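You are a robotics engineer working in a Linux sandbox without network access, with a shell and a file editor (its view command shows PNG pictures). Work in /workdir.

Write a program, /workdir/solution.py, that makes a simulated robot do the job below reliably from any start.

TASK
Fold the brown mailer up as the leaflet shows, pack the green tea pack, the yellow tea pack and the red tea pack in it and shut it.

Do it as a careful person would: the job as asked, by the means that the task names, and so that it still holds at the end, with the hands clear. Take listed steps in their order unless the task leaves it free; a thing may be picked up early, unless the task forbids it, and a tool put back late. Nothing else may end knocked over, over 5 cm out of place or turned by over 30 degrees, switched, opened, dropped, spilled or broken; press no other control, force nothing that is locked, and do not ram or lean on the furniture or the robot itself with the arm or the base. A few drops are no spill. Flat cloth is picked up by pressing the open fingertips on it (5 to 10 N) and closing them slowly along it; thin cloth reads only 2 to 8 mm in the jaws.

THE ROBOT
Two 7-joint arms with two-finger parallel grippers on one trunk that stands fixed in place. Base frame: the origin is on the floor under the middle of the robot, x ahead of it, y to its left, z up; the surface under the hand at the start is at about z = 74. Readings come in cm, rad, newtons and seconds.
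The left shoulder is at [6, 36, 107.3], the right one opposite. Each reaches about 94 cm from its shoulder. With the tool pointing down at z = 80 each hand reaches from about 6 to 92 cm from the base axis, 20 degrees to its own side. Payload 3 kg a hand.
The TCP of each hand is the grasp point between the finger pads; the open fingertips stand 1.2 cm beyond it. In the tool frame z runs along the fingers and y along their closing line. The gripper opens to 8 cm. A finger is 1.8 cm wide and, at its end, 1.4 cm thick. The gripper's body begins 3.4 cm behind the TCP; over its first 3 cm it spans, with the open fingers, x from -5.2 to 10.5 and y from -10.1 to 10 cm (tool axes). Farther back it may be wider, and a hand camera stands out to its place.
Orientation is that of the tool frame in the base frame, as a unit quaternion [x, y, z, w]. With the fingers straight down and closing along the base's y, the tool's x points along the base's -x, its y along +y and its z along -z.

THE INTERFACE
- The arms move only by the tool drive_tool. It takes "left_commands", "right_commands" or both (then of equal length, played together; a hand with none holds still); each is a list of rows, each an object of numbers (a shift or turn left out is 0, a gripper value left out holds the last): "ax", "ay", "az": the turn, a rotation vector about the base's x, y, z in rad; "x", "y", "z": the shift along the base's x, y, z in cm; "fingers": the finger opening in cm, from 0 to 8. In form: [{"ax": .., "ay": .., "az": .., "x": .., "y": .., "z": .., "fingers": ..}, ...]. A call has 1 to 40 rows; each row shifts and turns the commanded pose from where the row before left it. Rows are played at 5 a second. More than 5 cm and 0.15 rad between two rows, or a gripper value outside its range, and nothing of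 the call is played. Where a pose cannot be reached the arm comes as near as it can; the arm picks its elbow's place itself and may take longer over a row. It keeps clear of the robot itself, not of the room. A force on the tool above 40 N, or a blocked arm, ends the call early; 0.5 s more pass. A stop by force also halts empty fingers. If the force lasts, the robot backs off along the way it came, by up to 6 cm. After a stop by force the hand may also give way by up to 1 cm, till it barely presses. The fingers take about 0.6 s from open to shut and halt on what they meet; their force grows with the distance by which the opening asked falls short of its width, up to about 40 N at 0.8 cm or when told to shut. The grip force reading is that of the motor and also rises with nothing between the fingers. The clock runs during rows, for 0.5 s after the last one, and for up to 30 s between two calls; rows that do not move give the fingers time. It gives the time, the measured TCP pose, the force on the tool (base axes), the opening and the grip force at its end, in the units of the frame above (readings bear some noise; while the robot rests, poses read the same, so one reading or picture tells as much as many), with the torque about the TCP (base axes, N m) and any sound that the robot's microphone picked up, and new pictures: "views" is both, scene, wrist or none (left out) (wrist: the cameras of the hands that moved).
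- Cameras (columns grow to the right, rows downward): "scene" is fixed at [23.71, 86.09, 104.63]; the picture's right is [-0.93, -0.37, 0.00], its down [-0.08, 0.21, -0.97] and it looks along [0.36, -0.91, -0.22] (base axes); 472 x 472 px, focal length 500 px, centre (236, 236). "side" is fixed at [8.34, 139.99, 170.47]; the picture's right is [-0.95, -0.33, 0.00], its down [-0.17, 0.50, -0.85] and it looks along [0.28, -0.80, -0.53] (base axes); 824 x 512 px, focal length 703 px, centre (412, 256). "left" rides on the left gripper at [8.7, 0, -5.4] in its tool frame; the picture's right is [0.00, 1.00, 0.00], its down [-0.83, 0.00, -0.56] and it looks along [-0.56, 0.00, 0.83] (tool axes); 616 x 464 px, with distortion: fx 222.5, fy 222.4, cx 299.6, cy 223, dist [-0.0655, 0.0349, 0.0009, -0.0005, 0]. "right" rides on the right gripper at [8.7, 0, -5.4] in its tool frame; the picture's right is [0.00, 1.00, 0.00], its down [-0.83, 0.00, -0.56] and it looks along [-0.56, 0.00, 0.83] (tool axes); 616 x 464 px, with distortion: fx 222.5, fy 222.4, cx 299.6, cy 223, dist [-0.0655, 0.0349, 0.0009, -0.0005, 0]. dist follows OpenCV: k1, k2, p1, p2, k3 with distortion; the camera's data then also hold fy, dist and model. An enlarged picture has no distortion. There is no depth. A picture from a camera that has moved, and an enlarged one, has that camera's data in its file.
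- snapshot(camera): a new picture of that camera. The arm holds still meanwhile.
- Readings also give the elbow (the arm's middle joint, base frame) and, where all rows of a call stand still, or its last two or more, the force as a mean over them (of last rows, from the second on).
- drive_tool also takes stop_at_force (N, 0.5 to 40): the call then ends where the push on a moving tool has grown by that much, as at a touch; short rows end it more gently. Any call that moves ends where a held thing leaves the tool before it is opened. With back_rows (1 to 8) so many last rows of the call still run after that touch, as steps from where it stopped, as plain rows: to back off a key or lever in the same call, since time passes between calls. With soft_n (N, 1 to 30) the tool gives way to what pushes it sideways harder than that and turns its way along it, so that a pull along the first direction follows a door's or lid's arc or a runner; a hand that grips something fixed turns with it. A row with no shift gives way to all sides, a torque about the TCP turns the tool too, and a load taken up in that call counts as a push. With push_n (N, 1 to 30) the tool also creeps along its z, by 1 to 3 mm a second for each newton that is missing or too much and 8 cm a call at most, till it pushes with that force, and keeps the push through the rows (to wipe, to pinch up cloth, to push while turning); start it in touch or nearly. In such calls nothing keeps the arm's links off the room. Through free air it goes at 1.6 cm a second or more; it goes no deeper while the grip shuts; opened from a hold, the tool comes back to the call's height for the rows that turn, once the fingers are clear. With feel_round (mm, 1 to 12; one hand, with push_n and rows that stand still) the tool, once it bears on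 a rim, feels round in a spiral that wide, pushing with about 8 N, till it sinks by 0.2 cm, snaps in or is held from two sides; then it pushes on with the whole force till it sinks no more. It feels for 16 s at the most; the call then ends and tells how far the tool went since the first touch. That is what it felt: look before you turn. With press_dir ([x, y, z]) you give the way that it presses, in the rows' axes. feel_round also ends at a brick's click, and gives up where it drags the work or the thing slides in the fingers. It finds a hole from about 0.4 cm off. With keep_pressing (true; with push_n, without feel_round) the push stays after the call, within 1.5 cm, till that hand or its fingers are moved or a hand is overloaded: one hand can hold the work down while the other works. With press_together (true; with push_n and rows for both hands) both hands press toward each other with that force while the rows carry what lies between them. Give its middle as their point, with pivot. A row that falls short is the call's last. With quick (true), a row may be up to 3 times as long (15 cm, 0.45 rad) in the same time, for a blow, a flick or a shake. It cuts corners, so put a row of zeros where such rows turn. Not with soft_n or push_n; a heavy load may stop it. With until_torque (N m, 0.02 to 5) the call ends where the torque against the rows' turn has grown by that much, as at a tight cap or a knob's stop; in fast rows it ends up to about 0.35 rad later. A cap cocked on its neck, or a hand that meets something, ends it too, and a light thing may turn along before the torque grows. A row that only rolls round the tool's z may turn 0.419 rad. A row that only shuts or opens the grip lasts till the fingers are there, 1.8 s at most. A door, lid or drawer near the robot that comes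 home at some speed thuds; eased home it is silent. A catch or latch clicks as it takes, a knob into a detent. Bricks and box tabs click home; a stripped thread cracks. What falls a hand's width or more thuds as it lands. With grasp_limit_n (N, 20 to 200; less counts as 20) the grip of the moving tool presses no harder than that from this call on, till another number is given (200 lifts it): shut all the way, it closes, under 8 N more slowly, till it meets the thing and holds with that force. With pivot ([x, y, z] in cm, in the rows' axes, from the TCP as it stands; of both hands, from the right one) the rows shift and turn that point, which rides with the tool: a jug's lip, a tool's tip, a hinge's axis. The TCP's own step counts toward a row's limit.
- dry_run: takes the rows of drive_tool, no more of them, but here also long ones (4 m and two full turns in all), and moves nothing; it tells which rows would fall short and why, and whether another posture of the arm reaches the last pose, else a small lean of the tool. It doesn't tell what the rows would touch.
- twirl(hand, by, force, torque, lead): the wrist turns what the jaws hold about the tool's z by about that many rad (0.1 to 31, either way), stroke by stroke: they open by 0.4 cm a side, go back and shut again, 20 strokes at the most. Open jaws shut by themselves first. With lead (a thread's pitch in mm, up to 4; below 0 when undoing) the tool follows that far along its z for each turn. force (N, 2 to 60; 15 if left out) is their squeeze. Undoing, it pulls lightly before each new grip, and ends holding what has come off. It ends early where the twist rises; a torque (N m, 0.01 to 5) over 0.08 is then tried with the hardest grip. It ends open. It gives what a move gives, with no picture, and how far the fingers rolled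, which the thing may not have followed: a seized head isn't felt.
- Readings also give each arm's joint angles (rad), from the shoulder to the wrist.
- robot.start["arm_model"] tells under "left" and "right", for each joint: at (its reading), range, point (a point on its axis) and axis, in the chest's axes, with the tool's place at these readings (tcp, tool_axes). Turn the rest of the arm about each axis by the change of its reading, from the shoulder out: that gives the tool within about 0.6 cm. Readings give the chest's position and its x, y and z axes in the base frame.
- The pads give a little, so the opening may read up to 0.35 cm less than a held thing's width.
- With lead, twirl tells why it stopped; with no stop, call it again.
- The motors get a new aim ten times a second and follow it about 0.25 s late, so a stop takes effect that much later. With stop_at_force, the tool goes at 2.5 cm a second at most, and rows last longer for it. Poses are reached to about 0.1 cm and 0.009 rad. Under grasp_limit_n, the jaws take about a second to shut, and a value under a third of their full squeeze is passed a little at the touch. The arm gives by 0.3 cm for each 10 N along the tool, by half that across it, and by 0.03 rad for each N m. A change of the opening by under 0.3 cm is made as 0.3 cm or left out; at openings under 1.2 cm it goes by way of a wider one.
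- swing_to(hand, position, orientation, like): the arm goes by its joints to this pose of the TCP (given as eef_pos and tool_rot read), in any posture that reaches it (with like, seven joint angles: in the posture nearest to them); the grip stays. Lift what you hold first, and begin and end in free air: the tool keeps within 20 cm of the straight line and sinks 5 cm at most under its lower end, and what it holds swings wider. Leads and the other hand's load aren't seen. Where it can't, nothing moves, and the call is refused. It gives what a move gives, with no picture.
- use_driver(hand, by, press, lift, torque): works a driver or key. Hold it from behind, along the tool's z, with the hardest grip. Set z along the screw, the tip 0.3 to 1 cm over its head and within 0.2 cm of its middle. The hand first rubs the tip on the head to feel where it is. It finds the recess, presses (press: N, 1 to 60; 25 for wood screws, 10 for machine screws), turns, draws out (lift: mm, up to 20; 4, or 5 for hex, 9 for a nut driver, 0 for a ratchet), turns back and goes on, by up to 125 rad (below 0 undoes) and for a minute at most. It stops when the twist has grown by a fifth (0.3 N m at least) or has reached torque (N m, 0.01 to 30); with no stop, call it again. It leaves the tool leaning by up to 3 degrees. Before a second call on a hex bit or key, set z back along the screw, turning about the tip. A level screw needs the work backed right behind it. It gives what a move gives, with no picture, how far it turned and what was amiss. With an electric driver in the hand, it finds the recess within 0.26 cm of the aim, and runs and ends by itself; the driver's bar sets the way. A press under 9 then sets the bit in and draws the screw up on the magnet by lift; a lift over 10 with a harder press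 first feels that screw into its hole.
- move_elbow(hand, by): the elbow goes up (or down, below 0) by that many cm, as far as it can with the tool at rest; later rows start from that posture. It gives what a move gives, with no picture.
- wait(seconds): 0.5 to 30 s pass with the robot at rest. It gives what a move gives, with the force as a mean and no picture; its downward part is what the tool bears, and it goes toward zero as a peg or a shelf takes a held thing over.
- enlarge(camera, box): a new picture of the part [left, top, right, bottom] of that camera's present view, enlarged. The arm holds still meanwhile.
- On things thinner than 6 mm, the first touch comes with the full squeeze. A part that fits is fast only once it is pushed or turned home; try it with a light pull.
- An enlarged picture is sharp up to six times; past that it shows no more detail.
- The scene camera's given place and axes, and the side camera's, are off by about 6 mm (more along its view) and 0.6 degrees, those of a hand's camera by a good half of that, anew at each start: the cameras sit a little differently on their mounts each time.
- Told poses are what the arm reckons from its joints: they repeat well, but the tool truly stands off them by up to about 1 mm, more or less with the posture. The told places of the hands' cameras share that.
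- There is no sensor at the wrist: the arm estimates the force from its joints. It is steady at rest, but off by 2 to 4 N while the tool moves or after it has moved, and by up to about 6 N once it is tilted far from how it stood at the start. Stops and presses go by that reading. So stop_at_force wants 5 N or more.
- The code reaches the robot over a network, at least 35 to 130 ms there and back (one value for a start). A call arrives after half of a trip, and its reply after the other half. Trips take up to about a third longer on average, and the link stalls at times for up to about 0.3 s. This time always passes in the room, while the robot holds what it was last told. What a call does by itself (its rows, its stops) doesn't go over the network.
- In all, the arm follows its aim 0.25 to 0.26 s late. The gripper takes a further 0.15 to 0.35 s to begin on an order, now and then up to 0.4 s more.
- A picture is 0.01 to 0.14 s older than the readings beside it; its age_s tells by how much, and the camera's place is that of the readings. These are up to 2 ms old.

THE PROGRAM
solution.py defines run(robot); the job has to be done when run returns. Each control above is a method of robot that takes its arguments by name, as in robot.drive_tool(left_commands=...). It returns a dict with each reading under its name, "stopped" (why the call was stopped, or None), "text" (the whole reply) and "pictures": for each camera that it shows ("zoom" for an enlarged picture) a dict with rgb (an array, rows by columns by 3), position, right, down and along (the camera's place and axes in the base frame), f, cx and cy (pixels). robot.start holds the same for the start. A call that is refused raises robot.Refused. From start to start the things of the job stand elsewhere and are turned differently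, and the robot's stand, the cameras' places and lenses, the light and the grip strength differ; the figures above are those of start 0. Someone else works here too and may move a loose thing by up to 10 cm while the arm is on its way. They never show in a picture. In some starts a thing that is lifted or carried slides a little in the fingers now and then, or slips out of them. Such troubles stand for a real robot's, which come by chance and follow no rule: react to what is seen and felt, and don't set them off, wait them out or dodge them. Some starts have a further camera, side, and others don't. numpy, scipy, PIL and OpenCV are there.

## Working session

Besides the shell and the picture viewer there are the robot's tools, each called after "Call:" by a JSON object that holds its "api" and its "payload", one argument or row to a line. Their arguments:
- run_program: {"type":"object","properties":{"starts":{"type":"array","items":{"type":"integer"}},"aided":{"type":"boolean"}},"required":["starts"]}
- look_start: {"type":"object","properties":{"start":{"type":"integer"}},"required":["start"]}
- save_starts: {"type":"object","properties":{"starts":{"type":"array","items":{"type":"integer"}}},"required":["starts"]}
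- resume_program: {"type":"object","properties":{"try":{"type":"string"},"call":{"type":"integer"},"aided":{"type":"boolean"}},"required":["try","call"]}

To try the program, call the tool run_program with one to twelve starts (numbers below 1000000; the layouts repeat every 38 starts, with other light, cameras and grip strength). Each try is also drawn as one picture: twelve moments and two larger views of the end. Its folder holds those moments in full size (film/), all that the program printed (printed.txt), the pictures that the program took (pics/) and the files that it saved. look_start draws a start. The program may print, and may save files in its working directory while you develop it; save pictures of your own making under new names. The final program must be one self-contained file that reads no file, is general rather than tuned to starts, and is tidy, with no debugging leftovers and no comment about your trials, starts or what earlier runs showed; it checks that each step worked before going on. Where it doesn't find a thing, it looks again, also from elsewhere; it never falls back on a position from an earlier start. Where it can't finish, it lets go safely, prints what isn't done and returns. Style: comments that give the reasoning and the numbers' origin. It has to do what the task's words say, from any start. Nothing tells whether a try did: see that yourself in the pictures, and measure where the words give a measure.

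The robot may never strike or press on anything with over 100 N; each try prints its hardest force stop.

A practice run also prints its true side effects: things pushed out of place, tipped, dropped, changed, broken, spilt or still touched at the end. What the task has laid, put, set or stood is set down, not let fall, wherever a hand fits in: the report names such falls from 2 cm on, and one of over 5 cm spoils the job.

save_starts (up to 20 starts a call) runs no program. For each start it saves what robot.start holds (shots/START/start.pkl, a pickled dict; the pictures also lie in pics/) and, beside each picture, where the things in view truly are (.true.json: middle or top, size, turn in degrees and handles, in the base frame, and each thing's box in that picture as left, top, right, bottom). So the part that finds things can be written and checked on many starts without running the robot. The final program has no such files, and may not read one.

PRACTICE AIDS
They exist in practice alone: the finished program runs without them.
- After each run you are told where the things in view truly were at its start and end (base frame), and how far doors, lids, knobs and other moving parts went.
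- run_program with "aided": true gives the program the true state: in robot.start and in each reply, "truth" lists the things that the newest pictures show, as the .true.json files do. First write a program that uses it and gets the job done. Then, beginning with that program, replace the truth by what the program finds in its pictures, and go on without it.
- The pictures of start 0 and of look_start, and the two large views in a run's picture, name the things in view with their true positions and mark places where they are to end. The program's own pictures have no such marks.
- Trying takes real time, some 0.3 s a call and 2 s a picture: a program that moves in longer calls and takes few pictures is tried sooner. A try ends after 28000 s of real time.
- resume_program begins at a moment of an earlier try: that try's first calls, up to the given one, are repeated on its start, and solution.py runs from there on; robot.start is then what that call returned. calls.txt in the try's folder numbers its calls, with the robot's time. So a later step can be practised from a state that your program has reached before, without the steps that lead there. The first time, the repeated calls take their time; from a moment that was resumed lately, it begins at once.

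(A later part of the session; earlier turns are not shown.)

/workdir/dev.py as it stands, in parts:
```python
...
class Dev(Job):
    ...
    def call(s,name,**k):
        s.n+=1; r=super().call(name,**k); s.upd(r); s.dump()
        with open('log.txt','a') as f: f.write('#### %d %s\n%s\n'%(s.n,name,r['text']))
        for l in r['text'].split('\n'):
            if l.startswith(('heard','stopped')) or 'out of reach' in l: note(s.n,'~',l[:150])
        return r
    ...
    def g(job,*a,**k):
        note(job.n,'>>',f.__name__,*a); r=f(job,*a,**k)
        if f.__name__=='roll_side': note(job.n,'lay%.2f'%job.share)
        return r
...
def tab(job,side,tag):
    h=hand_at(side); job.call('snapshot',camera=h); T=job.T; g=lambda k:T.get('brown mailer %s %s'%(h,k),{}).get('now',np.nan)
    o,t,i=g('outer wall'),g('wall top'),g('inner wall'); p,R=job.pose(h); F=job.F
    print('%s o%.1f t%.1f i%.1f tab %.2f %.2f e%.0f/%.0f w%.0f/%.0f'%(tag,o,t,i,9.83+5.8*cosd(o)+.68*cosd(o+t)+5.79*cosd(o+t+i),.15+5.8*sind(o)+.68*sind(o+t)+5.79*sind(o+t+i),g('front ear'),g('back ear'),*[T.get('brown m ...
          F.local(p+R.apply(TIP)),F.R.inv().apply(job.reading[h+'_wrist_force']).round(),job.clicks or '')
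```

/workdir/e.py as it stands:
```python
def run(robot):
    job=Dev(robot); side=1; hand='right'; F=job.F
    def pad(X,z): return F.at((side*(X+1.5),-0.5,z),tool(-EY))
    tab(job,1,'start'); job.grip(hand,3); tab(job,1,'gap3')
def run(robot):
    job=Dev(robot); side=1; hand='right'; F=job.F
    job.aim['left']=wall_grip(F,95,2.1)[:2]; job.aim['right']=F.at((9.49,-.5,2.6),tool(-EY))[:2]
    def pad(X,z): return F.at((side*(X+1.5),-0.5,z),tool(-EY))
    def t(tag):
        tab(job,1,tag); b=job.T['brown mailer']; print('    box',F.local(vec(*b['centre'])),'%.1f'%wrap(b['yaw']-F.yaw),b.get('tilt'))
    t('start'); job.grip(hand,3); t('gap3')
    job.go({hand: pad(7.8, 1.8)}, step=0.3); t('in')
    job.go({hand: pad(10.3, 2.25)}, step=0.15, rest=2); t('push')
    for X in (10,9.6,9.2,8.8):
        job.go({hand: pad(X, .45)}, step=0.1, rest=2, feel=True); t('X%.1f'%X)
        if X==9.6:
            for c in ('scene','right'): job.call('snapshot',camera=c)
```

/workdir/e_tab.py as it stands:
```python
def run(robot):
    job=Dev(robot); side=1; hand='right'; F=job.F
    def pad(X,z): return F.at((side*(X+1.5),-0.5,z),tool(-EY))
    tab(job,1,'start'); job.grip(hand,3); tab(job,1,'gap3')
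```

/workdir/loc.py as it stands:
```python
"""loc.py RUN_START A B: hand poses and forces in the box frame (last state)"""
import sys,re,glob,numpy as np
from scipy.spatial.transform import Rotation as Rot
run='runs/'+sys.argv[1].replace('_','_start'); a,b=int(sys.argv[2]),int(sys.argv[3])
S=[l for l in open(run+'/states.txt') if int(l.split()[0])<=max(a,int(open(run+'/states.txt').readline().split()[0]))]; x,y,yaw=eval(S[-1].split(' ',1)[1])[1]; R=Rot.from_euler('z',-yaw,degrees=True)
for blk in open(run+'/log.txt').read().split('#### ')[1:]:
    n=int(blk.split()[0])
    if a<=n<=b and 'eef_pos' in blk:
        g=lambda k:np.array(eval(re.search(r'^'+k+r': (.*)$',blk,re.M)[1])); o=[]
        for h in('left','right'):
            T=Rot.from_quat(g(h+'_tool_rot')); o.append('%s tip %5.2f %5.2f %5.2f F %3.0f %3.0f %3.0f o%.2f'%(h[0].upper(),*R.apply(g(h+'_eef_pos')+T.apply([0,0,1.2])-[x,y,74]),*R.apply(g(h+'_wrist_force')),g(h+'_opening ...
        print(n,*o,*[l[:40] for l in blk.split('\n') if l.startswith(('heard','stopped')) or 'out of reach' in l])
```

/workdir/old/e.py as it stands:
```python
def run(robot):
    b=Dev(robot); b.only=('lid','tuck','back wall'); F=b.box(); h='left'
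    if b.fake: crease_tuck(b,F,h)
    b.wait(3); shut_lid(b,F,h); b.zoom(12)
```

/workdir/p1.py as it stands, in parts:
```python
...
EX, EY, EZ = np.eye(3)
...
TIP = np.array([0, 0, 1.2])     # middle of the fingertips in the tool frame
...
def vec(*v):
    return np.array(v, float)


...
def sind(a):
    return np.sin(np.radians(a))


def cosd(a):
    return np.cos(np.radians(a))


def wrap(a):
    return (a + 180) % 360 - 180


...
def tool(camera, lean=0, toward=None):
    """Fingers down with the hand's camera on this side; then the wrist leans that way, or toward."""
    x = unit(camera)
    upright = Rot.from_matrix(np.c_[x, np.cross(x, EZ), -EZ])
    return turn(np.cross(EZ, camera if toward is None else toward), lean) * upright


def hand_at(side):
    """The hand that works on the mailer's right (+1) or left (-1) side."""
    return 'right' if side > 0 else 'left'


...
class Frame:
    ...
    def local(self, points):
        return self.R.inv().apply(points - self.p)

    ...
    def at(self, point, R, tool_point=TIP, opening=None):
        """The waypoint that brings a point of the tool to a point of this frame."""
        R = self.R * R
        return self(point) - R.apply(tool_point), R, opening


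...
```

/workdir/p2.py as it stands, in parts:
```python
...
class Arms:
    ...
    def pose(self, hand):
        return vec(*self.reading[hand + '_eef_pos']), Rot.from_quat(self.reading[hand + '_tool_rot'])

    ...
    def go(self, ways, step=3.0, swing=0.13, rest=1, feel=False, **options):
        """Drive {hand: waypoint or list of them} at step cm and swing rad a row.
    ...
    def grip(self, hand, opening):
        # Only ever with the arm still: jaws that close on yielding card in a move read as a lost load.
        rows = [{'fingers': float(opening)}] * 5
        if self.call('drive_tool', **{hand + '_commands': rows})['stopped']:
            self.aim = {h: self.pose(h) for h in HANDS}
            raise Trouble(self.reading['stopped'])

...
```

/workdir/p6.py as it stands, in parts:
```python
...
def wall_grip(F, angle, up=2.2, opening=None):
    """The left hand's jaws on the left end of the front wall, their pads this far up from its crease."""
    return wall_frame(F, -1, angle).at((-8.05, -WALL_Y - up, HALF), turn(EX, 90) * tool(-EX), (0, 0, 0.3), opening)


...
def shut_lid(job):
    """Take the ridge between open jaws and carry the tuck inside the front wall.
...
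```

```bash
cd /workdir && cat e_tab.py | head -4 | sed 's/tab %.2f %.2f e%.0f\/%.0f w%.0f\/%.0f/tab %.3f %.3f e%.0f\/%.0f w%.0f\/%.0f/' > e.py; cat >> e.py <<'E'
def run(robot):
    job=Dev(robot); side=1; hand='right'; F=job.F
    job.aim['left']=wall_grip(F,95,2.1)[:2]; job.aim['right']=F.at((9.49,-.5,2.6),tool(-EY))[:2]
    def pad(X,z,Y=-.5): return F.at((side*(X+1.5),Y,z),tool(-EY))
    def t(tag): tab(job,1,tag)
    job.grip(hand,3)
    job.go({hand: pad(9.7, 2.4)}, step=0.15, rest=3); t('push')
    for z in (2,1.8,1.6,1.4,1.2,1.0,.8,.6,.4):
        job.go({hand: pad(9.7, z)}, step=0.1, rest=4, feel=True); t('z%.1f'%z)
        if job.clicks: return
    for Y in (-1.1,0.1):
        job.go({hand: pad(9.7, .4,Y)}, step=0.1, rest=4, feel=True); t('Y%.1f'%Y)
        if job.clicks: return
    job.call('enlarge',camera='right',box=[200,150,420,330])
    job.call('enlarge',camera='left',box=[150,50,450,280])
    job.call('snapshot',camera='scene')
E
./mk res 072_start4 242 e.py
```

```text
(no output)
```

Call:
{"api": "resume_program", "payload": {
  "try": "072_start4",
  "call": 242,
  "aided": true
}}

```text
start 4: the program ran to its end; ended at 489 s after 25 calls; force stops 1, the hardest at 40 N; side effects: parcel front is still touched; parcel right inner is still touched; parcel right roll is still touched; picture: runs/078_start4/film.png
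truly, at the start (base frame, cm): brown mailer middle [59.9, 8.0, 74.1], turned 1.0 degrees; green tea pack middle [45.6, 41.2, 75.5], turned -51.0 degrees; brown mailer inside top [59.9, 8.4, 74.3], turned 1.0 degrees; yellow tea pack middle [48.0, -24.5, 75.5], turned 66.0 degrees; red tea pack middle [41.0, -8.4, 75.5], turned -149.0 degrees; brown mailer tuck flap middle [59.5, 33.7, 74.1], turned to -0.0 degrees (shut 90.0, open 0.0); brown mailer front wall middle [60.0, -0.8, 74.1], turned to 0.0 degrees (shut 90.0, open 0.0); brown mailer left front ear middle [47.9, -0.9, 74.1], turned to -0.0 degrees (shut 90.0, open 0.0); brown mailer lid middle [59.6, 25.4, 74.1], turned to -0.0 degrees (shut 90.0, open 0.0); brown mailer left lid wing middle [48.8, 25.4, 74.1], turned to 0.0 degrees (shut 90.0, open 0.0); brown mailer right lid wing middle [70.5, 25.7, 74.1], turned to 0.0 degrees (shut 90.0, open 0.0); brown mailer right front ear middle [72.1, -0.5, 74.1], turned to -0.0 degrees (shut 90.0, open 0.0); brown mailer left outer wall middle [47.1, 7.8, 74.1], turned to -0.0 degrees (shut 90.0, open 0.0); brown mailer back wall middle [59.8, 16.8, 74.1], turned to -0.0 degrees (shut 90.0, open 0.0); brown mailer left wall top middle [43.9, 7.7, 74.1], turned to 0.0 degrees (shut 90.0, open 0.0); brown mailer left back ear middle [47.7, 16.4, 74.1], turned to 0.0 degrees (shut 90.0, open 0.0)
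truly, at the end (base frame, cm): brown mailer middle [51.0, 0.0, 74.2], turned -107.0 degrees; green tea pack middle [45.6, 41.2, 75.5], turned -51.0 degrees; yellow tea pack middle [51.0, -33.1, 75.5], turned 66.0 degrees; red tea pack middle [43.2, -40.0, 75.5], turned -149.0 degrees; brown mailer right outer wall middle [48.2, -9.4, 77.1], turned to 89.5 degrees (shut 90.0, open 0.0); brown mailer right inner wall middle [48.4, -8.7, 77.1], turned to 89.4 degrees (shut 90.0, open 0.0); brown mailer right front ear middle [45.2, -8.2, 76.9], turned to 89.5 degrees (shut 90.0, open 0.0); brown mailer left front ear middle [50.6, 10.0, 76.9], turned to 91.5 degrees (shut 90.0, open 0.0); brown mailer right wall top middle [48.3, -9.1, 80.0], turned to 90.0 degrees (shut 90.0, open 0.0); brown mailer right back ear middle [51.6, -10.1, 77.1], turned to 89.5 degrees (shut 90.0, open 0.0); brown mailer left outer wall middle [54.6, 12.3, 74.2], turned to 0.5 degrees (shut 90.0, open 0.0); brown mailer front wall middle [45.4, 1.7, 77.1], turned to 91.3 degrees (shut 90.0, open 0.0); brown mailer left back ear middle [57.1, 8.4, 77.1], turned to 84.8 degrees (shut 90.0, open 0.0); brown mailer left wall top middle [55.5, 15.4, 74.2], turned to -0.0 degrees (shut 90.0, open 0.0); brown mailer right lid wing middle [54.2, -12.2, 85.8], turned to 0.3 degrees (shut 90.0, open 0.0); brown mailer back wall middle [56.8, -1.7, 77.1], turned to 86.6 degrees (shut 90.0, open 0.0)
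truly, parts that move: brown mailer tuck flap turns from 90 (shut) to 0 (open) degrees: -0 at the start, -0 to -0 on the way, -0 at the end; brown mailer front wall turns from 90 (shut) to 0 (open) degrees: 0 at the start, 0 to 91.6 on the way, 91.3 at the end; brown mailer left front ear turns from 90 (shut) to 0 (open) degrees: -0 at the start, -0 to 91.5 on the way, 91.5 at the end; brown mailer lid turns from 90 (shut) to 0 (open) degrees: -0 at the start, -0 to -0 on the way, -0 at the end; brown mailer left lid wing turns from 90 (shut) to 0 (open) degrees: 0 at the start, 0 to 0 on the way, 0 at the end; brown mailer right lid wing turns from 90 (shut) to 0 (open) degrees: 0 at the start, 0 to 0.3 on the way, 0.3 at the end; brown mailer right front ear turns from 90 (shut) to 0 (open) degrees: -0 at the start, -0 to 89.9 on the way, 89.5 at the end; brown mailer left outer wall turns from 90 (shut) to 0 (open) degrees: -0 at the start, -0 to 0.5 on the way, 0.5 at the end
push o90.4 t60.9 i118.7 tab 9.19 0.49 e90/90 w92/87 [10.93 -0.56  2.34] [-11.   1.  -0.] 
z2.0 o90.3 t62.1 i117.5 tab 9.19 0.47 e90/90 w92/86 [10.94 -0.55  2.11] [-9.  0.  5.] 
z1.8 o90.3 t63.2 i116.5 tab 9.19 0.46 e90/90 w92/86 [10.91 -0.55  1.88] [-9.  2.  5.] 
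z1.6 o90.2 t64.7 i115.1 tab 9.19 0.45 e90/90 w92/86 [10.94 -0.52  1.82] [-9. -0.  8.] 
z1.4 o90.0 t68.4 i111.6 tab 9.20 0.41 e90/90 w92/87 [10.94 -0.5   1.76] [-7. -3. 12.] 
z1.2 o90.0 t69.2 i110.8 tab 9.19 0.40 e90/90 w92/87 [10.93 -0.49  1.72] [-7. -4. 16.] 
z1.0 o89.9 t70.0 i110.0 tab 9.19 0.39 e90/90 w92/87 [10.9  -0.51  1.68] [-5. -3. 20.] 
z0.8 o89.9 t70.8 i109.1 tab 9.18 0.38 e90/90 w92/87 [10.88 -0.49  1.65] [-5. -7. 26.] 
z0.6 o89.8 t71.2 i108.6 tab 9.17 0.38 e90/90 w92/87 [10.88 -0.47  1.64] [-7. -5. 28.] 
z0.4 o89.8 t71.7 i107.9 tab 9.14 0.38 e90/90 w92/87 [10.86 -0.46  1.64] [-5. -5. 33.] 
Y-1.1 o89.8 t71.8 i107.8 tab 9.14 0.37 e90/90 w92/87 [10.87 -0.5   1.64] [-9. 11. 30.] 
Y0.1 o89.5 t90.0 i89.4 tab 9.09 0.17 e90/90 w91/87 [10.81 -0.34  1.51] [-3.  1.  0.] 2
```

```bash
cd /workdir && cat > e_tab.py <<'E'
def tab(job,side,tag):
    h=hand_at(side); job.call('snapshot',camera=h); T=job.T; g=lambda k:T.get('brown mailer %s %s'%(h,k),{}).get('now',np.nan)
    o,t,i=g('outer wall'),g('wall top'),g('inner wall'); p,R=job.pose(h); F=job.F
    print('%s o%.1f t%.1f tab %.2f %.2f'%(tag,o,t,9.83+5.8*cosd(o)+.68*cosd(o+t)+5.79*cosd(o+t+i),.15+5.8*sind(o)+.68*sind(o+t)+5.79*sind(o+t+i)),
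          '%.2f %.2f'%tuple(F.local(p+R.apply(TIP))[::2]),'%.0f %.0f %.0f'%tuple(F.R.inv().apply(job.reading[h+'_wrist_force'])),job.clicks or '')
E
cat e_tab.py > e.py; cat >> e.py <<'E'
def run(robot):
    job=Dev(robot); side=1; hand='right'; F=job.F
    job.aim['left']=wall_grip(F,95,2.1)[:2]; job.aim['right']=F.at((9.49,-.5,2.6),tool(-EY))[:2]
    def pad(X,z,Y=-.5): return F.at((side*(X+1.5),Y,z),tool(-EY))
    def t(tag): tab(job,1,tag)
    job.grip(hand,3)
    for z in (1.3,1.0,.7):
        job.go({hand: [pad(8.5,2.4)]}, step=0.15, rest=3); t('set')
        job.go({hand: pad(8.5, z)}, step=0.1, rest=3, feel=True); t('z%.1f'%z)
        for X in (9.0,9.3,9.6,9.9,10.2,10.6):
            job.go({hand: pad(X, z)}, step=0.05, rest=2, feel=True); t(' X%.1f'%X)
            if job.clicks: return
        job.go({hand: pad(9.3,2.4)}, step=0.15)
E
./mk res 072_start4 242 e.py
```

```text
(no output)
```

Call:
{"api": "resume_program", "payload": {
  "try": "072_start4",
  "call": 242,
  "aided": true
}}

```text
start 4: the program ran to its end; ended at 536 s after 52 calls; force stops 0; side effects: parcel front is still touched; parcel right inner is still touched; picture: runs/079_start4/film.png
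truly, at the start (base frame, cm): brown mailer middle [59.9, 8.0, 74.1], turned 1.0 degrees; green tea pack middle [45.6, 41.2, 75.5], turned -51.0 degrees; brown mailer inside top [59.9, 8.4, 74.3], turned 1.0 degrees; yellow tea pack middle [48.0, -24.5, 75.5], turned 66.0 degrees; red tea pack middle [41.0, -8.4, 75.5], turned -149.0 degrees; brown mailer tuck flap middle [59.5, 33.7, 74.1], turned to -0.0 degrees (shut 90.0, open 0.0); brown mailer front wall middle [60.0, -0.8, 74.1], turned to 0.0 degrees (shut 90.0, open 0.0); brown mailer left front ear middle [47.9, -0.9, 74.1], turned to -0.0 degrees (shut 90.0, open 0.0); brown mailer lid middle [59.6, 25.4, 74.1], turned to -0.0 degrees (shut 90.0, open 0.0); brown mailer left lid wing middle [48.8, 25.4, 74.1], turned to 0.0 degrees (shut 90.0, open 0.0); brown mailer right lid wing middle [70.5, 25.7, 74.1], turned to 0.0 degrees (shut 90.0, open 0.0); brown mailer right front ear middle [72.1, -0.5, 74.1], turned to -0.0 degrees (shut 90.0, open 0.0); brown mailer left outer wall middle [47.1, 7.8, 74.1], turned to -0.0 degrees (shut 90.0, open 0.0); brown mailer back wall middle [59.8, 16.8, 74.1], turned to -0.0 degrees (shut 90.0, open 0.0); brown mailer left wall top middle [43.9, 7.7, 74.1], turned to 0.0 degrees (shut 90.0, open 0.0); brown mailer left back ear middle [47.7, 16.4, 74.1], turned to 0.0 degrees (shut 90.0, open 0.0)
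truly, at the end (base frame, cm): brown mailer middle [50.8, 0.1, 74.3], turned -107.0 degrees; green tea pack middle [45.6, 41.2, 75.5], turned -51.0 degrees; yellow tea pack middle [51.0, -33.1, 75.5], turned 66.0 degrees; red tea pack middle [43.2, -40.0, 75.5], turned -149.0 degrees; brown mailer right outer wall middle [47.9, -9.3, 77.3], turned to 90.0 degrees (shut 90.0, open 0.0); brown mailer right inner wall middle [48.1, -8.7, 77.5], turned to 111.7 degrees (shut 90.0, open 0.0); brown mailer left front ear middle [50.6, 10.1, 77.0], turned to 91.4 degrees (shut 90.0, open 0.0); brown mailer right wall top middle [48.1, -9.0, 80.3], turned to 68.3 degrees (shut 90.0, open 0.0); brown mailer right back ear middle [51.5, -10.1, 77.4], turned to 89.7 degrees (shut 90.0, open 0.0); brown mailer right front ear middle [44.9, -8.0, 77.1], turned to 89.6 degrees (shut 90.0, open 0.0); brown mailer left outer wall middle [54.6, 12.3, 74.3], turned to 0.7 degrees (shut 90.0, open 0.0); brown mailer front wall middle [45.3, 1.8, 77.2], turned to 91.5 degrees (shut 90.0, open 0.0); brown mailer left back ear middle [57.4, 8.5, 77.3], turned to 80.4 degrees (shut 90.0, open 0.0); brown mailer left wall top middle [55.6, 15.3, 74.3], turned to -0.0 degrees (shut 90.0, open 0.0); brown mailer right lid wing middle [54.8, -12.5, 85.8], turned to 0.2 degrees (shut 90.0, open 0.0); brown mailer back wall middle [56.9, -1.8, 77.1], turned to 82.7 degrees (shut 90.0, open 0.0)
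truly, parts that move: brown mailer tuck flap turns from 90 (shut) to 0 (open) degrees: -0 at the start, -0 to -0 on the way, -0 at the end; brown mailer front wall turns from 90 (shut) to 0 (open) degrees: 0 at the start, 0 to 91.6 on the way, 91.5 at the end; brown mailer left front ear turns from 90 (shut) to 0 (open) degrees: -0 at the start, -0 to 91.5 on the way, 91.4 at the end; brown mailer lid turns from 90 (shut) to 0 (open) degrees: -0 at the start, -0 to -0 on the way, -0 at the end; brown mailer left lid wing turns from 90 (shut) to 0 (open) degrees: 0 at the start, 0 to 0 on the way, 0 at the end; brown mailer right lid wing turns from 90 (shut) to 0 (open) degrees: 0 at the start, 0 to 0.3 on the way, 0.2 at the end; brown mailer right front ear turns from 90 (shut) to 0 (open) degrees: -0 at the start, -0 to 89.6 on the way, 89.6 at the end; brown mailer left outer wall turns from 90 (shut) to 0 (open) degrees: -0 at the start, -0 to 0.8 on the way, 0.7 at the end
set o89.4 t60.5 tab 8.21 0.61 10.00 2.34 -3 1 1 
z1.3 o89.1 t73.7 tab 8.23 0.46 9.89 1.67 -2 1 14 
 X9.0 o89.2 t73.6 tab 8.37 0.43 10.12 1.70 -10 3 11 
 X9.3 o89.2 t73.3 tab 8.41 0.43 10.28 1.70 -13 1 13 
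 X9.6 o89.3 t72.9 tab 8.44 0.43 10.46 1.70 -17 1 13 
 X9.9 o89.3 t72.3 tab 8.49 0.43 10.68 1.72 -19 -1 14 
 X10.2 o89.4 t71.6 tab 8.56 0.42 10.81 1.72 -23 -0 13 
 X10.6 o89.6 t70.2 tab 8.72 0.42 11.14 1.71 -25 -1 12 
set o89.6 t66.7 tab 8.17 0.53 10.03 2.36 -1 2 1 
z1.0 o89.2 t73.2 tab 8.24 0.46 9.99 1.68 1 -3 20 
 X9.0 o89.1 t73.8 tab 8.27 0.45 10.05 1.64 -10 -1 19 
 X9.3 o89.2 t73.7 tab 8.37 0.43 10.25 1.68 -14 -1 18 
 X9.6 o89.2 t73.3 tab 8.40 0.43 10.44 1.65 -17 -0 18 
 X9.9 o89.3 t73.0 tab 8.43 0.43 10.62 1.66 -20 -2 18 
 X10.2 o89.3 t72.6 tab 8.47 0.42 10.78 1.66 -22 -1 17 
 X10.6 o89.4 t71.7 tab 8.55 0.42 11.03 1.68 -25 -3 16 
set o89.4 t67.1 tab 8.09 0.55 10.03 2.34 -2 2 1 
z0.7 o89.2 t73.9 tab 8.13 0.47 9.91 1.63 -0 -8 27 
 X9.0 o89.0 t74.7 tab 8.15 0.46 9.95 1.64 -11 -6 26 
 X9.3 o89.0 t74.6 tab 8.18 0.46 10.06 1.64 -17 -3 25 
 X9.6 o89.1 t74.4 tab 8.28 0.44 10.27 1.64 -21 -3 25 
 X9.9 o89.2 t74.0 tab 8.35 0.43 10.50 1.65 -22 -2 24 
 X10.2 o89.2 t73.6 tab 8.38 0.43 10.63 1.64 -26 -3 24 
 X10.6 o89.2 t73.1 tab 8.42 0.43 10.88 1.66 -29 -1 24
```

```bash
cd /workdir && cat e_tab.py > e.py; cat >> e.py <<'E'
def run(robot):
    job=Dev(robot); side=1; hand='right'; F=job.F
    job.aim['left']=wall_grip(F,95,2.1)[:2]; job.aim['right']=F.at((9.49,-.5,2.6),tool(-EY))[:2]
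    def pad(X,z,Y=-.5): return F.at((side*(X+1.5),Y,z),tool(-EY))
    def t(tag): tab(job,1,tag)
    job.grip(hand,3); t('free')
    job.go({hand: pad(9.7, 2.4)}, step=0.15, rest=3); t('push')
    job.go({hand: pad(9.7, 1.0)}, step=0.1, rest=3); t('z1.0')
    job.go({hand: pad(9.2, 1.0,-.6)}, step=0.1, rest=3); t('ease')
    for z in (.8,.6,.5,.4,.3,.2,.1,0):
        ok=job.go({hand: pad(9.2, z,-.6-.15*(1-z))}, step=0.05, rest=4, feel=True); t('z%.1f'%z)
        if job.clicks or not ok: break
    print(job.reading['text'][-300:])
E
./mk res 072_start4 242 e.py
```

```text
(no output)
```

Call:
{"api": "resume_program", "payload": {
  "try": "072_start4",
  "call": 242,
  "aided": true
}}

```text
start 4: the program ran to its end; ended at 482 s after 16 calls; force stops 0; side effects: parcel front is still touched; parcel left back ear is still touched; parcel right roll is still touched; picture: runs/080_start4/film.png
truly, at the start (base frame, cm): brown mailer middle [59.9, 8.0, 74.1], turned 1.0 degrees; green tea pack middle [45.6, 41.2, 75.5], turned -51.0 degrees; brown mailer inside top [59.9, 8.4, 74.3], turned 1.0 degrees; yellow tea pack middle [48.0, -24.5, 75.5], turned 66.0 degrees; red tea pack middle [41.0, -8.4, 75.5], turned -149.0 degrees; brown mailer tuck flap middle [59.5, 33.7, 74.1], turned to -0.0 degrees (shut 90.0, open 0.0); brown mailer front wall middle [60.0, -0.8, 74.1], turned to 0.0 degrees (shut 90.0, open 0.0); brown mailer left front ear middle [47.9, -0.9, 74.1], turned to -0.0 degrees (shut 90.0, open 0.0); brown mailer lid middle [59.6, 25.4, 74.1], turned to -0.0 degrees (shut 90.0, open 0.0); brown mailer left lid wing middle [48.8, 25.4, 74.1], turned to 0.0 degrees (shut 90.0, open 0.0); brown mailer right lid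 wing middle [70.5, 25.7, 74.1], turned to 0.0 degrees (shut 90.0, open 0.0); brown mailer right front ear middle [72.1, -0.5, 74.1], turned to -0.0 degrees (shut 90.0, open 0.0); brown mailer left outer wall middle [47.1, 7.8, 74.1], turned to -0.0 degrees (shut 90.0, open 0.0); brown mailer back wall middle [59.8, 16.8, 74.1], turned to -0.0 degrees (shut 90.0, open 0.0); brown mailer left wall top middle [43.9, 7.7, 74.1], turned to 0.0 degrees (shut 90.0, open 0.0); brown mailer left back ear middle [47.7, 16.4, 74.1], turned to 0.0 degrees (shut 90.0, open 0.0)
truly, at the end (base frame, cm): brown mailer middle [51.0, 0.2, 74.1], turned -107.0 degrees; green tea pack middle [45.6, 41.2, 75.5], turned -51.0 degrees; yellow tea pack middle [51.0, -33.1, 75.5], turned 66.0 degrees; red tea pack middle [43.2, -40.0, 75.5], turned -149.0 degrees; brown mailer right outer wall middle [48.2, -9.2, 77.1], turned to 89.9 degrees (shut 90.0, open 0.0); brown mailer right inner wall middle [48.4, -8.6, 77.1], turned to 89.5 degrees (shut 90.0, open 0.0); brown mailer right front ear middle [45.2, -8.0, 76.9], turned to 89.6 degrees (shut 90.0, open 0.0); brown mailer left front ear middle [50.6, 10.2, 76.9], turned to 91.5 degrees (shut 90.0, open 0.0); brown mailer right wall top middle [48.3, -8.9, 79.9], turned to 90.9 degrees (shut 90.0, open 0.0); brown mailer right back ear middle [51.6, -9.9, 77.1], turned to 89.6 degrees (shut 90.0, open 0.0); brown mailer left outer wall middle [54.7, 12.4, 74.2], turned to 0.5 degrees (shut 90.0, open 0.0); brown mailer front wall middle [45.4, 1.9, 77.0], turned to 91.3 degrees (shut 90.0, open 0.0); brown mailer left back ear middle [57.1, 8.5, 77.1], turned to 84.4 degrees (shut 90.0, open 0.0); brown mailer left wall top middle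 [55.6, 15.5, 74.2], turned to -0.0 degrees (shut 90.0, open 0.0); brown mailer right lid wing middle [54.1, -12.0, 85.8], turned to 0.3 degrees (shut 90.0, open 0.0); brown mailer back wall middle [56.8, -1.5, 77.1], turned to 86.8 degrees (shut 90.0, open 0.0)
truly, parts that move: brown mailer tuck flap turns from 90 (shut) to 0 (open) degrees: -0 at the start, -0 to -0 on the way, -0 at the end; brown mailer front wall turns from 90 (shut) to 0 (open) degrees: 0 at the start, 0 to 91.6 on the way, 91.3 at the end; brown mailer left front ear turns from 90 (shut) to 0 (open) degrees: -0 at the start, -0 to 91.5 on the way, 91.5 at the end; brown mailer lid turns from 90 (shut) to 0 (open) degrees: -0 at the start, -0 to -0 on the way, -0 at the end; brown mailer left lid wing turns from 90 (shut) to 0 (open) degrees: 0 at the start, 0 to 0 on the way, 0 at the end; brown mailer right lid wing turns from 90 (shut) to 0 (open) degrees: 0 at the start, 0 to 0.3 on the way, 0.3 at the end; brown mailer right front ear turns from 90 (shut) to 0 (open) degrees: -0 at the start, -0 to 89.9 on the way, 89.6 at the end; brown mailer left outer wall turns from 90 (shut) to 0 (open) degrees: -0 at the start, -0 to 0.5 on the way, 0.5 at the end
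free o88.7 t58.0 tab 7.45 0.87 9.48 2.58 -1 1 1 
push o90.4 t60.9 tab 9.19 0.49 10.93 2.31 -10 -0 1 
z1.0 o90.0 t69.7 tab 9.20 0.40 10.89 1.68 -5 -4 21 
ease o89.9 t70.5 tab 9.18 0.39 10.79 1.67 4 -2 22 
z0.8 o89.9 t70.8 tab 9.15 0.38 10.75 1.66 3 -0 24 
z0.6 o89.8 t71.4 tab 9.13 0.38 10.73 1.65 2 0 29 
z0.5 o89.8 t71.7 tab 9.11 0.38 10.69 1.63 2 0 31 
z0.4 o89.9 t90.9 tab 9.19 0.15 10.64 1.46 -1 1 30 2
1
right_joint angles: [-1.522, -0.819, 2.213, 2.286, 1.22, 0.67, 0.044]
right_elbow: [11.28, -9.19, 125.3]
right joints allow a turn about the tool's z of: [2.094, -4.014]
chest position: [-0.05, -0.0, 107.29]
chest axes: [[1.0, 0.0, 0.0005], [0.0, 1.0, 0.0], [-0.0005, 0.0, 1.0]]
heard: click, click
```

```bash
cd /workdir && cat e_tab.py | sed 's/    print(/    job.tab=9.83+5.8*cosd(o)+.68*cosd(o+t)+5.79*cosd(o+t+i)\n    print(/' > e_t; mv e_t e_tab.py; cat e_tab.py > e.py; cat >> e.py <<'E'
def run(robot):
    job=Dev(robot); side=1; hand='right'; F=job.F
    job.aim['left']=wall_grip(F,95,2.1)[:2]; job.aim['right']=F.at((9.49,-.5,2.6),tool(-EY))[:2]
    def pad(X,z,Y=-.5): return F.at((side*(X+1.5),Y,z),tool(-EY))
    def t(tag): tab(job,1,tag)
    job.grip(hand,3)
    job.go({hand: pad(9.7, 2.4)}, step=0.15, rest=3)
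    job.go({hand: pad(9.7, 1.7)}, step=0.15, rest=3); t('push')
    X=9.2
    while True:
        job.go({hand: pad(X, 1.7)}, step=0.05, rest=3); t('X%.2f'%X)
        if job.tab<9.12: break
        X-=.07
    for z in (1.5,1.3,1.1,.9,.7,.6,.5,.4,.3,.2):
        ok=job.go({hand: pad(X+.12*(1.7-z), z,-.5-.2*(1.7-z))}, step=0.05, rest=4, feel=True); t('z%.1f'%z)
        if job.clicks or not ok: break
E
./mk res 072_start4 242 e.py
```

```text
(no output)
```

Call:
{"api": "resume_program", "payload": {
  "try": "072_start4",
  "call": 242,
  "aided": true
}}

```text
start 4: the program ran to its end; ended at 499 s after 32 calls; force stops 0; side effects: parcel front is still touched; parcel right roll is still touched; picture: runs/081_start4/film.png
truly, at the start (base frame, cm): brown mailer middle [59.9, 8.0, 74.1], turned 1.0 degrees; green tea pack middle [45.6, 41.2, 75.5], turned -51.0 degrees; brown mailer inside top [59.9, 8.4, 74.3], turned 1.0 degrees; yellow tea pack middle [48.0, -24.5, 75.5], turned 66.0 degrees; red tea pack middle [41.0, -8.4, 75.5], turned -149.0 degrees; brown mailer tuck flap middle [59.5, 33.7, 74.1], turned to -0.0 degrees (shut 90.0, open 0.0); brown mailer front wall middle [60.0, -0.8, 74.1], turned to 0.0 degrees (shut 90.0, open 0.0); brown mailer left front ear middle [47.9, -0.9, 74.1], turned to -0.0 degrees (shut 90.0, open 0.0); brown mailer lid middle [59.6, 25.4, 74.1], turned to -0.0 degrees (shut 90.0, open 0.0); brown mailer left lid wing middle [48.8, 25.4, 74.1], turned to 0.0 degrees (shut 90.0, open 0.0); brown mailer right lid wing middle [70.5, 25.7, 74.1], turned to 0.0 degrees (shut 90.0, open 0.0); brown mailer right front ear middle [72.1, -0.5, 74.1], turned to -0.0 degrees (shut 90.0, open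 0.0); brown mailer left outer wall middle [47.1, 7.8, 74.1], turned to -0.0 degrees (shut 90.0, open 0.0); brown mailer back wall middle [59.8, 16.8, 74.1], turned to -0.0 degrees (shut 90.0, open 0.0); brown mailer left wall top middle [43.9, 7.7, 74.1], turned to 0.0 degrees (shut 90.0, open 0.0); brown mailer left back ear middle [47.7, 16.4, 74.1], turned to 0.0 degrees (shut 90.0, open 0.0)
truly, at the end (base frame, cm): brown mailer middle [51.0, 0.3, 74.1], turned -107.0 degrees; green tea pack middle [45.6, 41.2, 75.5], turned -51.0 degrees; yellow tea pack middle [51.0, -33.1, 75.5], turned 66.0 degrees; red tea pack middle [43.2, -40.0, 75.5], turned -149.0 degrees; brown mailer right outer wall middle [48.2, -9.1, 77.1], turned to 89.6 degrees (shut 90.0, open 0.0); brown mailer right inner wall middle [48.4, -8.4, 77.3], turned to 105.9 degrees (shut 90.0, open 0.0); brown mailer right front ear middle [45.2, -7.9, 76.8], turned to 89.5 degrees (shut 90.0, open 0.0); brown mailer left front ear middle [50.6, 10.3, 76.9], turned to 91.4 degrees (shut 90.0, open 0.0); brown mailer right wall top middle [48.3, -8.8, 80.1], turned to 73.1 degrees (shut 90.0, open 0.0); brown mailer right back ear middle [51.7, -9.8, 77.1], turned to 89.5 degrees (shut 90.0, open 0.0); brown mailer left outer wall middle [54.7, 12.5, 74.2], turned to 0.5 degrees (shut 90.0, open 0.0); brown mailer front wall middle [45.4, 2.0, 77.0], turned to 91.5 degrees (shut 90.0, open 0.0); brown mailer left back ear middle [57.3, 8.8, 77.1], turned to 81.1 degrees (shut 90.0, open 0.0); brown mailer left wall top middle [55.6, 15.6, 74.2], turned to -0.0 degrees (shut 90.0, open 0.0); brown mailer right lid wing middle [54.5, -12.0, 85.8], turned to 0.3 degrees (shut 90.0, open 0.0); brown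 mailer back wall middle [56.9, -1.5, 77.1], turned to 84.8 degrees (shut 90.0, open 0.0)
truly, parts that move: brown mailer tuck flap turns from 90 (shut) to 0 (open) degrees: -0 at the start, -0 to -0 on the way, -0 at the end; brown mailer front wall turns from 90 (shut) to 0 (open) degrees: 0 at the start, 0 to 91.6 on the way, 91.5 at the end; brown mailer left front ear turns from 90 (shut) to 0 (open) degrees: -0 at the start, -0 to 91.5 on the way, 91.4 at the end; brown mailer lid turns from 90 (shut) to 0 (open) degrees: -0 at the start, -0 to -0 on the way, -0 at the end; brown mailer left lid wing turns from 90 (shut) to 0 (open) degrees: 0 at the start, 0 to 0 on the way, 0 at the end; brown mailer right lid wing turns from 90 (shut) to 0 (open) degrees: 0 at the start, 0 to 0.3 on the way, 0.3 at the end; brown mailer right front ear turns from 90 (shut) to 0 (open) degrees: -0 at the start, -0 to 89.9 on the way, 89.5 at the end; brown mailer left outer wall turns from 90 (shut) to 0 (open) degrees: -0 at the start, -0 to 0.5 on the way, 0.5 at the end
push o90.3 t63.5 tab 9.20 0.46 10.93 1.83 -8 0 7 
X9.20 o90.1 t67.3 tab 9.19 0.42 10.76 1.80 -1 0 5 
X9.13 o90.1 t67.7 tab 9.19 0.42 10.69 1.79 -1 -1 6 
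X9.06 o90.1 t67.8 tab 9.18 0.42 10.66 1.79 -0 1 6 
X8.99 o90.0 t68.0 tab 9.10 0.42 10.59 1.78 1 -1 6 
z1.5 o90.0 t68.7 tab 9.10 0.41 10.58 1.76 0 -0 8 
z1.3 o89.9 t69.6 tab 9.07 0.40 10.59 1.69 -1 0 13 
z1.1 o89.8 t70.5 tab 9.08 0.39 10.57 1.65 0 -0 18 
z0.9 o89.8 t71.1 tab 9.08 0.38 10.57 1.64 -2 2 19 
z0.7 o89.8 t71.6 tab 9.08 0.38 10.53 1.64 2 1 26 
z0.6 o89.8 t71.6 tab 9.07 0.38 10.52 1.64 -0 3 28 
z0.5 o89.7 t72.2 tab 9.07 0.37 10.52 1.63 1 1 33 
z0.4 o89.6 t72.6 tab 9.07 0.37 10.51 1.62 0 2 33 
z0.3 o89.6 t72.9 tab 9.08 0.37 10.51 1.62 -1 2 37 
z0.2 o89.6 t73.1 tab 9.08 0.36 10.50 1.61 -1 3 38
```

```bash
cd /workdir
python nv.py 072_19 361 -a | cut -c1-150 | sed -n 1,60p | grep -v "confirm\|drift"; ls runs/072_start19/pics | tail -30 | tr '\n' ' '
```

```text
## 072_start19
361 locate q0.89 [51.83 0.26] -106.0 off [0.1 -0.11] -0.0 lid=-1 LFE=90 LOW=90 LWT=88 RBE=90 RFE=90 RIW=90 ROW=90 RWT=90
361 == stage 3 (35,84,-55,69)
365 locate q0.85 [51.82 0.26] -106.0 off [0.09 -0.1] -0.0 lid=-1 LFE=90 LOW=90 LWT=88 RBE=90 RFE=90 RIW=90 ROW=90 RWT=90
365 measure tuck 3
365 >> fold_wing 1
391 locate q0.89 [51.9 0.22] -105.8 off [0.04 -0.1] -0.2 lid=-1 LFE=90 LOW=90 LWT=88 RBE=90 RFE=90 RIW=90 RLW=95 ROW=90 RWT=90
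391 measure ('wing',1) 100
391 measure tuck 3
391 >> fold_wing -1
417 locate q0.92 [51.88 0.11] -105.7 off [0.03 -0.07] -0.3 lid=-1 LFE=90 LLW=96 LOW=90 LWT=88 RBE=90 RFE=90 RIW=90 RLW=95 ROW=90 RWT=89
417 measure ('wing',1) 100
417 measure ('wing',-1) 104
417 measure tuck 3
417 >> start_tuck
425 moved brown mailer [51.8,0.1,74.1] [54.5,-0.6,74.2] -106.0 0
425 moved green tea pack [53.4,5.9,75.8] [55.8,5.2,75.8] 74.0 0
425 moved yellow tea pack [52.7,1.8,75.8] [55.1,1.2,75.8] -106.0 0
425 moved red tea pack [50.9,-3.8,75.8] [53.3,-4.5,75.8] 74.0 0
437 locate q0.82 [54.29 -0.57] -106.1 off [-0.04 -0.1] 0.1 lid=1 LFE=90 LLW=96 LWT=88 L=2 RBE=90 RFE=90 RIW=90 RLW=95 ROW=90 RWT=89 TF=16
437 measure ('wing',1) 96
437 measure ('wing',-1) 100
437 measure tuck 24
437 >> crease_tuck
453 locate q0.90 [54.96 -0.81] -104.5 off [0.03 -0.15] -0.5 lid=1 LFE=90 LLW=96 LWT=88 L=2 RBE=90 RFE=90 RIW=90 RLW=95 ROW=90 RWT=89 TF=52
453 measure ('wing',1) 100
453 measure ('wing',-1) 104
453 measure tuck 54
453 >> shut_lid
472 measure lid 72
472 locate q0.86 [54.4 -0.64] -103.6 off [0.06 0.01] -0.4 lid=69 LFE=90 LIW=92 LLW=96 LOW=90 LWT=87 L=68 RBE=90 RFE=90 RIW=90 RLW=95 ROW=90 RWT=89 TF=
472 measure ('wing',1) 56
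472 measure ('wing',-1) 28
472 measure tuck 93
472 >> fold_wing 1
479 >> let_go
485 locate q0.85 [54.44 -0.66] -103.9 off [0.05 -0.03] -0.1 lid=69 LFE=90 LIW=92 LLW=96 LOW=90 LWT=87 L=68 RBE=90 RFE=90 RIW=90 RLW=95 ROW=90 RWT=89 T
485 measure ('wing',1) 56
485 measure ('wing',-1) 68
485 measure tuck 93
485 >> fold_wing 1
492 >> let_go
498 locate q0.85 [54.44 -0.67] -103.9 off [0.04 -0.03] -0.1 lid=69 LFE=90 LIW=92 LLW=96 LOW=90 LWT=87 L=68 RBE=90 RFE=90 RIW=90 RLW=95 ROW=90 RWT=89 T
566_right.json 566_right.png 570_left.json 570_left.png 572_left.json 572_left.png 579_left.json 579_left.png 580_right.json 580_right.png 584_left.json 584_left.png 586_left.json 586_left.png 592_left.json 592_left.png 593_right.json 593_right.png 597_left.json 597_left.png 599_left.json 599_left.png 607_left.json 607_left.png 608_right.json 608_right.png 612_left.json 612_left.png 614_left.json 614_left.png 
```

```bash
cd /workdir && python loc.py 072_19 420 432 | cut -c1-55; python loc.py 072_19 456 467 | cut -c1-4,48-140; cat > e.py <<'E'
def run(robot):
    job=Dev(robot); go=job.go
    def go2(ways,**k):
        (h,w),=ways.items() if len(ways)==1 else [(None,None)]
        if h=='right' and isinstance(w,list) and len(w)>7 and job.watch:
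            for i in range(0,len(w),5):
                go({h:w[i:i+5]},**k); st()
        else:
            r=go(ways,**k)
            if job.watch: st()
            return r
    def st():
        job.call('snapshot',camera='scene'); job.call('snapshot',camera='right'); g=lambda k:job.T['brown mailer '+k]['now'] if job.T.get('brown mailer '+k,{}).get('n',0)>job.n-2 else np.nan
        p,R=job.pose('right'); b=job.T['brown mailer']
        print(job.n,'lid %.1f tuck %.1f back %.1f front %.1f'%(g('lid'),g('tuck flap'),g('back wall'),g('front wall')),job.F.local(p+R.apply(TIP))[1:],job.F.R.inv().apply(job.reading['right_wrist_force']).round(),job.F.local(vec(*b['centre'])).round(1),'%.0f'%wrap(b['yaw']-job.F.yaw),b.get('tilt'))
    job.watch=False; job.go=go2; ap=job.approach
    def ap2(w): ap(w); job.watch=True
    job.approach=ap2
    job.angles.update(lid=1,tuck=54); shut_lid(job)
E
./mk res 072_start19 453 e.py
```

```text
421 L tip -29.06 -11.48 31.91 F   1  -2  -0 o8.00 R tip
423 L tip -29.05 -11.49 31.91 F   0  -2  -0 o8.00 R tip
424 L tip -29.06 -11.48 31.91 F   0  -1  -0 o8.00 R tip
425 L tip -29.06 -11.48 31.91 F  -0  -2   1 o8.00 R tip
426 L tip -29.06 -11.48 31.91 F  -0  -2   1 o8.00 R tip
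427 L tip -29.06 -11.48 31.91 F   0  -2   1 o8.00 R tip
428 L tip -29.06 -11.48 31.91 F   0  -2   1 o8.00 R tip
429 L tip -29.04 -11.49 31.91 F  -1  -1   1 o8.00 R tip
430 L tip -29.06 -11.48 31.91 F  -1  -1   1 o8.00 R tip
431 L tip -29.05 -11.47 31.90 F  -0  -2   2 o8.00 R tip
432 L tip -29.06 -11.48 31.91 F   0  -1  -0 o8.00 R tip
457 97 R tip  0.02  6.96 20.13 F   2  -1  -2 o6.50
459 97 R tip -0.03  5.60 18.22 F   1  -0  -1 o6.51
460 97 R tip -0.02  0.60 11.77 F   1  -1   2 o6.57
461 97 R tip -0.10 -1.95  7.63 F   1  -1   5 o6.59
462 97 R tip -0.04 -2.46  7.36 F   0   4   5 o8.00
463 97 R tip -0.09 -2.60  7.48 F   7  -3  29 o7.97
464 97 R tip -0.12 -2.57  7.47 F   7  -2  28 o8.00
465 97 R tip -0.06 -2.95 12.80 F   1  -1  -2 o8.00
466 97 R tip 18.40 -0.21 24.24 F   1   1  -1 o8.00
467 97 R tip 30.90  1.57 31.84 F   0   0  -2 o8.00
```

Call:
{"api": "resume_program", "payload": {
  "try": "072_start19",
  "call": 453,
  "aided": true
}}

```text
start 19: the program crashed; ended at 944 s after 30 calls; force stops 0; side effects: parcel lid is still touched; parcel flap is still touched; picture: runs/082_start19/film.png
truly, at the start (base frame, cm): brown mailer middle [55.9, 17.3, 74.1], turned -164.0 degrees; green tea pack middle [57.4, 39.3, 75.5], turned 122.0 degrees; brown mailer inside top [56.0, 16.9, 74.3], turned -164.0 degrees; yellow tea pack middle [64.3, -35.4, 75.5], turned 2.0 degrees; red tea pack middle [51.2, -23.9, 75.5], turned 66.0 degrees; brown mailer left front ear middle [65.1, 29.0, 74.1], turned to -0.0 degrees (shut 90.0, open 0.0); brown mailer front wall middle [53.5, 25.7, 74.1], turned to 0.0 degrees (shut 90.0, open 0.0); brown mailer left outer wall middle [68.1, 20.8, 74.1], turned to -0.0 degrees (shut 90.0, open 0.0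); brown mailer left wall top middle [71.2, 21.7, 74.1], turned to 0.0 degrees (shut 90.0, open 0.0); brown mailer left inner wall middle [74.3, 22.6, 74.1], turned to 0.0 degrees (shut 90.0, open 0.0); brown mailer right front ear middle [41.8, 22.3, 74.1], turned to -0.0 degrees (shut 90.0, open 0.0); brown mailer tuck flap middle [62.9, -7.4, 74.1], turned to -0.0 degrees (shut 90.0, open 0.0); brown mailer left back ear middle [69.9, 12.3, 74.1], turned to 0.0 degrees (shut 90.0, open 0.0); brown mailer back wall middle [58.3, 8.8, 74.1], turned to -0.0 degrees (shut 90.0, open 0.0); brown mailer right outer wall middle [43.6, 13.8, 74.1], turned to -0.0 degrees (shut 90.0, open 0.0); brown mailer right wall top middle [40.5, 12.9, 74.1], turned to 0.0 degrees (shut 90.0, open 0.0)
truly, at the end (base frame, cm): brown mailer middle [53.8, -0.4, 74.1], turned -106.0 degrees; green tea pack middle [55.1, 5.5, 75.8], turned 74.0 degrees; brown mailer inside top [54.2, -0.5, 74.3], turned -106.0 degrees; yellow tea pack middle [54.6, 1.5, 75.8], turned -106.0 degrees; red tea pack middle [52.7, -4.2, 75.8], turned 74.0 degrees; brown mailer lid middle [54.8, -0.7, 83.2], turned to 53.9 degrees (shut 90.0, open 0.0); brown mailer tuck flap middle [49.9, 0.7, 84.0], turned to 115.9 degrees (shut 90.0, open 0.0); brown mailer front wall middle [48.1, 1.2, 77.0], turned to 89.7 degrees (shut 90.0, open 0.0); brown mailer left lid wing middle [55.9, 7.8, 81.6], turned to 96.7 degrees (shut 90.0, open 0.0); brown mailer right lid wing middle [51.2, -8.6, 81.6], turned to 93.3 degrees (shut 90.0, open 0.0); brown mailer back wall middle [59.4, -2.0, 77.1], turned to 91.3 degrees (shut 90.0, open 0.0); brown mailer left wall top middle [56.4, 8.8, 80.0], turned to 87.1 degrees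 (shut 90.0, open 0.0); brown mailer right wall top middle [51.2, -9.5, 80.0], turned to 89.3 degrees (shut 90.0, open 0.0); brown mailer left inner wall middle [56.3, 8.4, 77.1], turned to 92.1 degrees (shut 90.0, open 0.0); brown mailer right inner wall middle [51.3, -9.2, 77.1], turned to 90.0 degrees (shut 90.0, open 0.0); brown mailer left front ear middle [53.3, 9.7, 76.9], turned to 89.5 degrees (shut 90.0, open 0.0)
truly, parts that move: brown mailer left front ear turns from 90 (shut) to 0 (open) degrees: -0 at the start, -0 to 90 on the way, 89.5 at the end; brown mailer front wall turns from 90 (shut) to 0 (open) degrees: 0 at the start, 0 to 92.3 on the way, 89.7 at the end; brown mailer left outer wall turns from 90 (shut) to 0 (open) degrees: -0 at the start, -0 to 89.9 on the way, 89.5 at the end; brown mailer left wall top turns from 90 (shut) to 0 (open) degrees: 0 at the start, 0 to 89.8 on the way, 87.1 at the end; brown mailer left inner wall turns from 90 (shut) to 0 (open) degrees: 0 at the start, 0 to 110 on the way, 92.1 at the end; brown mailer right front ear turns from 90 (shut) to 0 (open) degrees: -0 at the start, -0 to 158.8 on the way, 89.5 at the end; brown mailer tuck flap turns from 90 (shut) to 0 (open) degrees: -0 at the start, -0 to 117 on the way, 115.9 at the end; brown mailer left back ear turns from 90 (shut) to 0 (open) degrees: 0 at the start, 0 to 155.9 on the way, 89.5 at the end
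461 lid 1.6 tuck 54.9 back 89.7 front nan [ 5.67 18.22] [ 2.  1. -2.] [ 0.  -0.3  0.1] 0 0
464 lid 5.1 tuck 65.7 back 90.3 front nan [ 4.29 17.18] [-0. -0. -1.] [ 0.  -0.3  0.1] 0 0
467 lid 8.4 tuck 81.3 back 90.8 front nan [ 3.29 15.97] [1. 0. 0.] [ 0.  -0.3  0.1] 0 0
470 lid 17.2 tuck 99.3 back 91.3 front 89.7 [ 1.78 13.97] [1. 1. 1.] [-0.1 -0.3  0.1] 0 0
473 lid 28.5 tuck 116.1 back 91.3 front 89.7 [ 0.68 11.73] [ 1. -1.  1.] [-0.1 -0.3  0.1] 0 0
476 lid 30.0 tuck 117.0 back 91.3 front 89.7 [-0.05 11.  ] [ 2. -0.  1.] [-0.  -0.5  0.1] 0 0
479 lid 37.4 tuck 116.9 back 91.3 front 89.7 [-0.68 10.27] [2. 2. 4.] [-0.  -0.5  0.1] 0 0
482 lid 46.2 tuck 116.6 back 91.3 front 89.7 [-1.24  9.35] [3. 1. 6.] [-0.  -0.5  0.1] 0 0
Traceback (most recent call last):
  File "solution.py", line 1477, in run
    job.angles.update(lid=1,tuck=54); shut_lid(job)
                                      ~~~~~~~~^^^^^
  File "solution.py", line 1440, in g
    note(job.n,'>>',f.__name__,*a); r=f(job,*a,**k)
                                      ~^^^^^^^^^^^^
  File "solution.py", line 1290, in shut_lid
    job.go({'right': [jaws(on_lid(a, rear), astride(a, front)[1], gap / 2)
    ~~~~~~^^^^^^^^^^^^^^^^^^^^^^^^^^^^^^^^^^^^^^^^^^^^^^^^^^^^^^^^^^^^^^^^
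  File "solution.py", line 1465, in go2
    go({h:w[i:i+5]},**k); st()
    ~~^^^^^^^^^^^^^^^^^^
  File "solution.py", line 275, in go
    raise Trouble(why)
<run_path>.Trouble: stopped in row 4 (right hand): the held thing left the tool; the commanded pose is now the measured one
```

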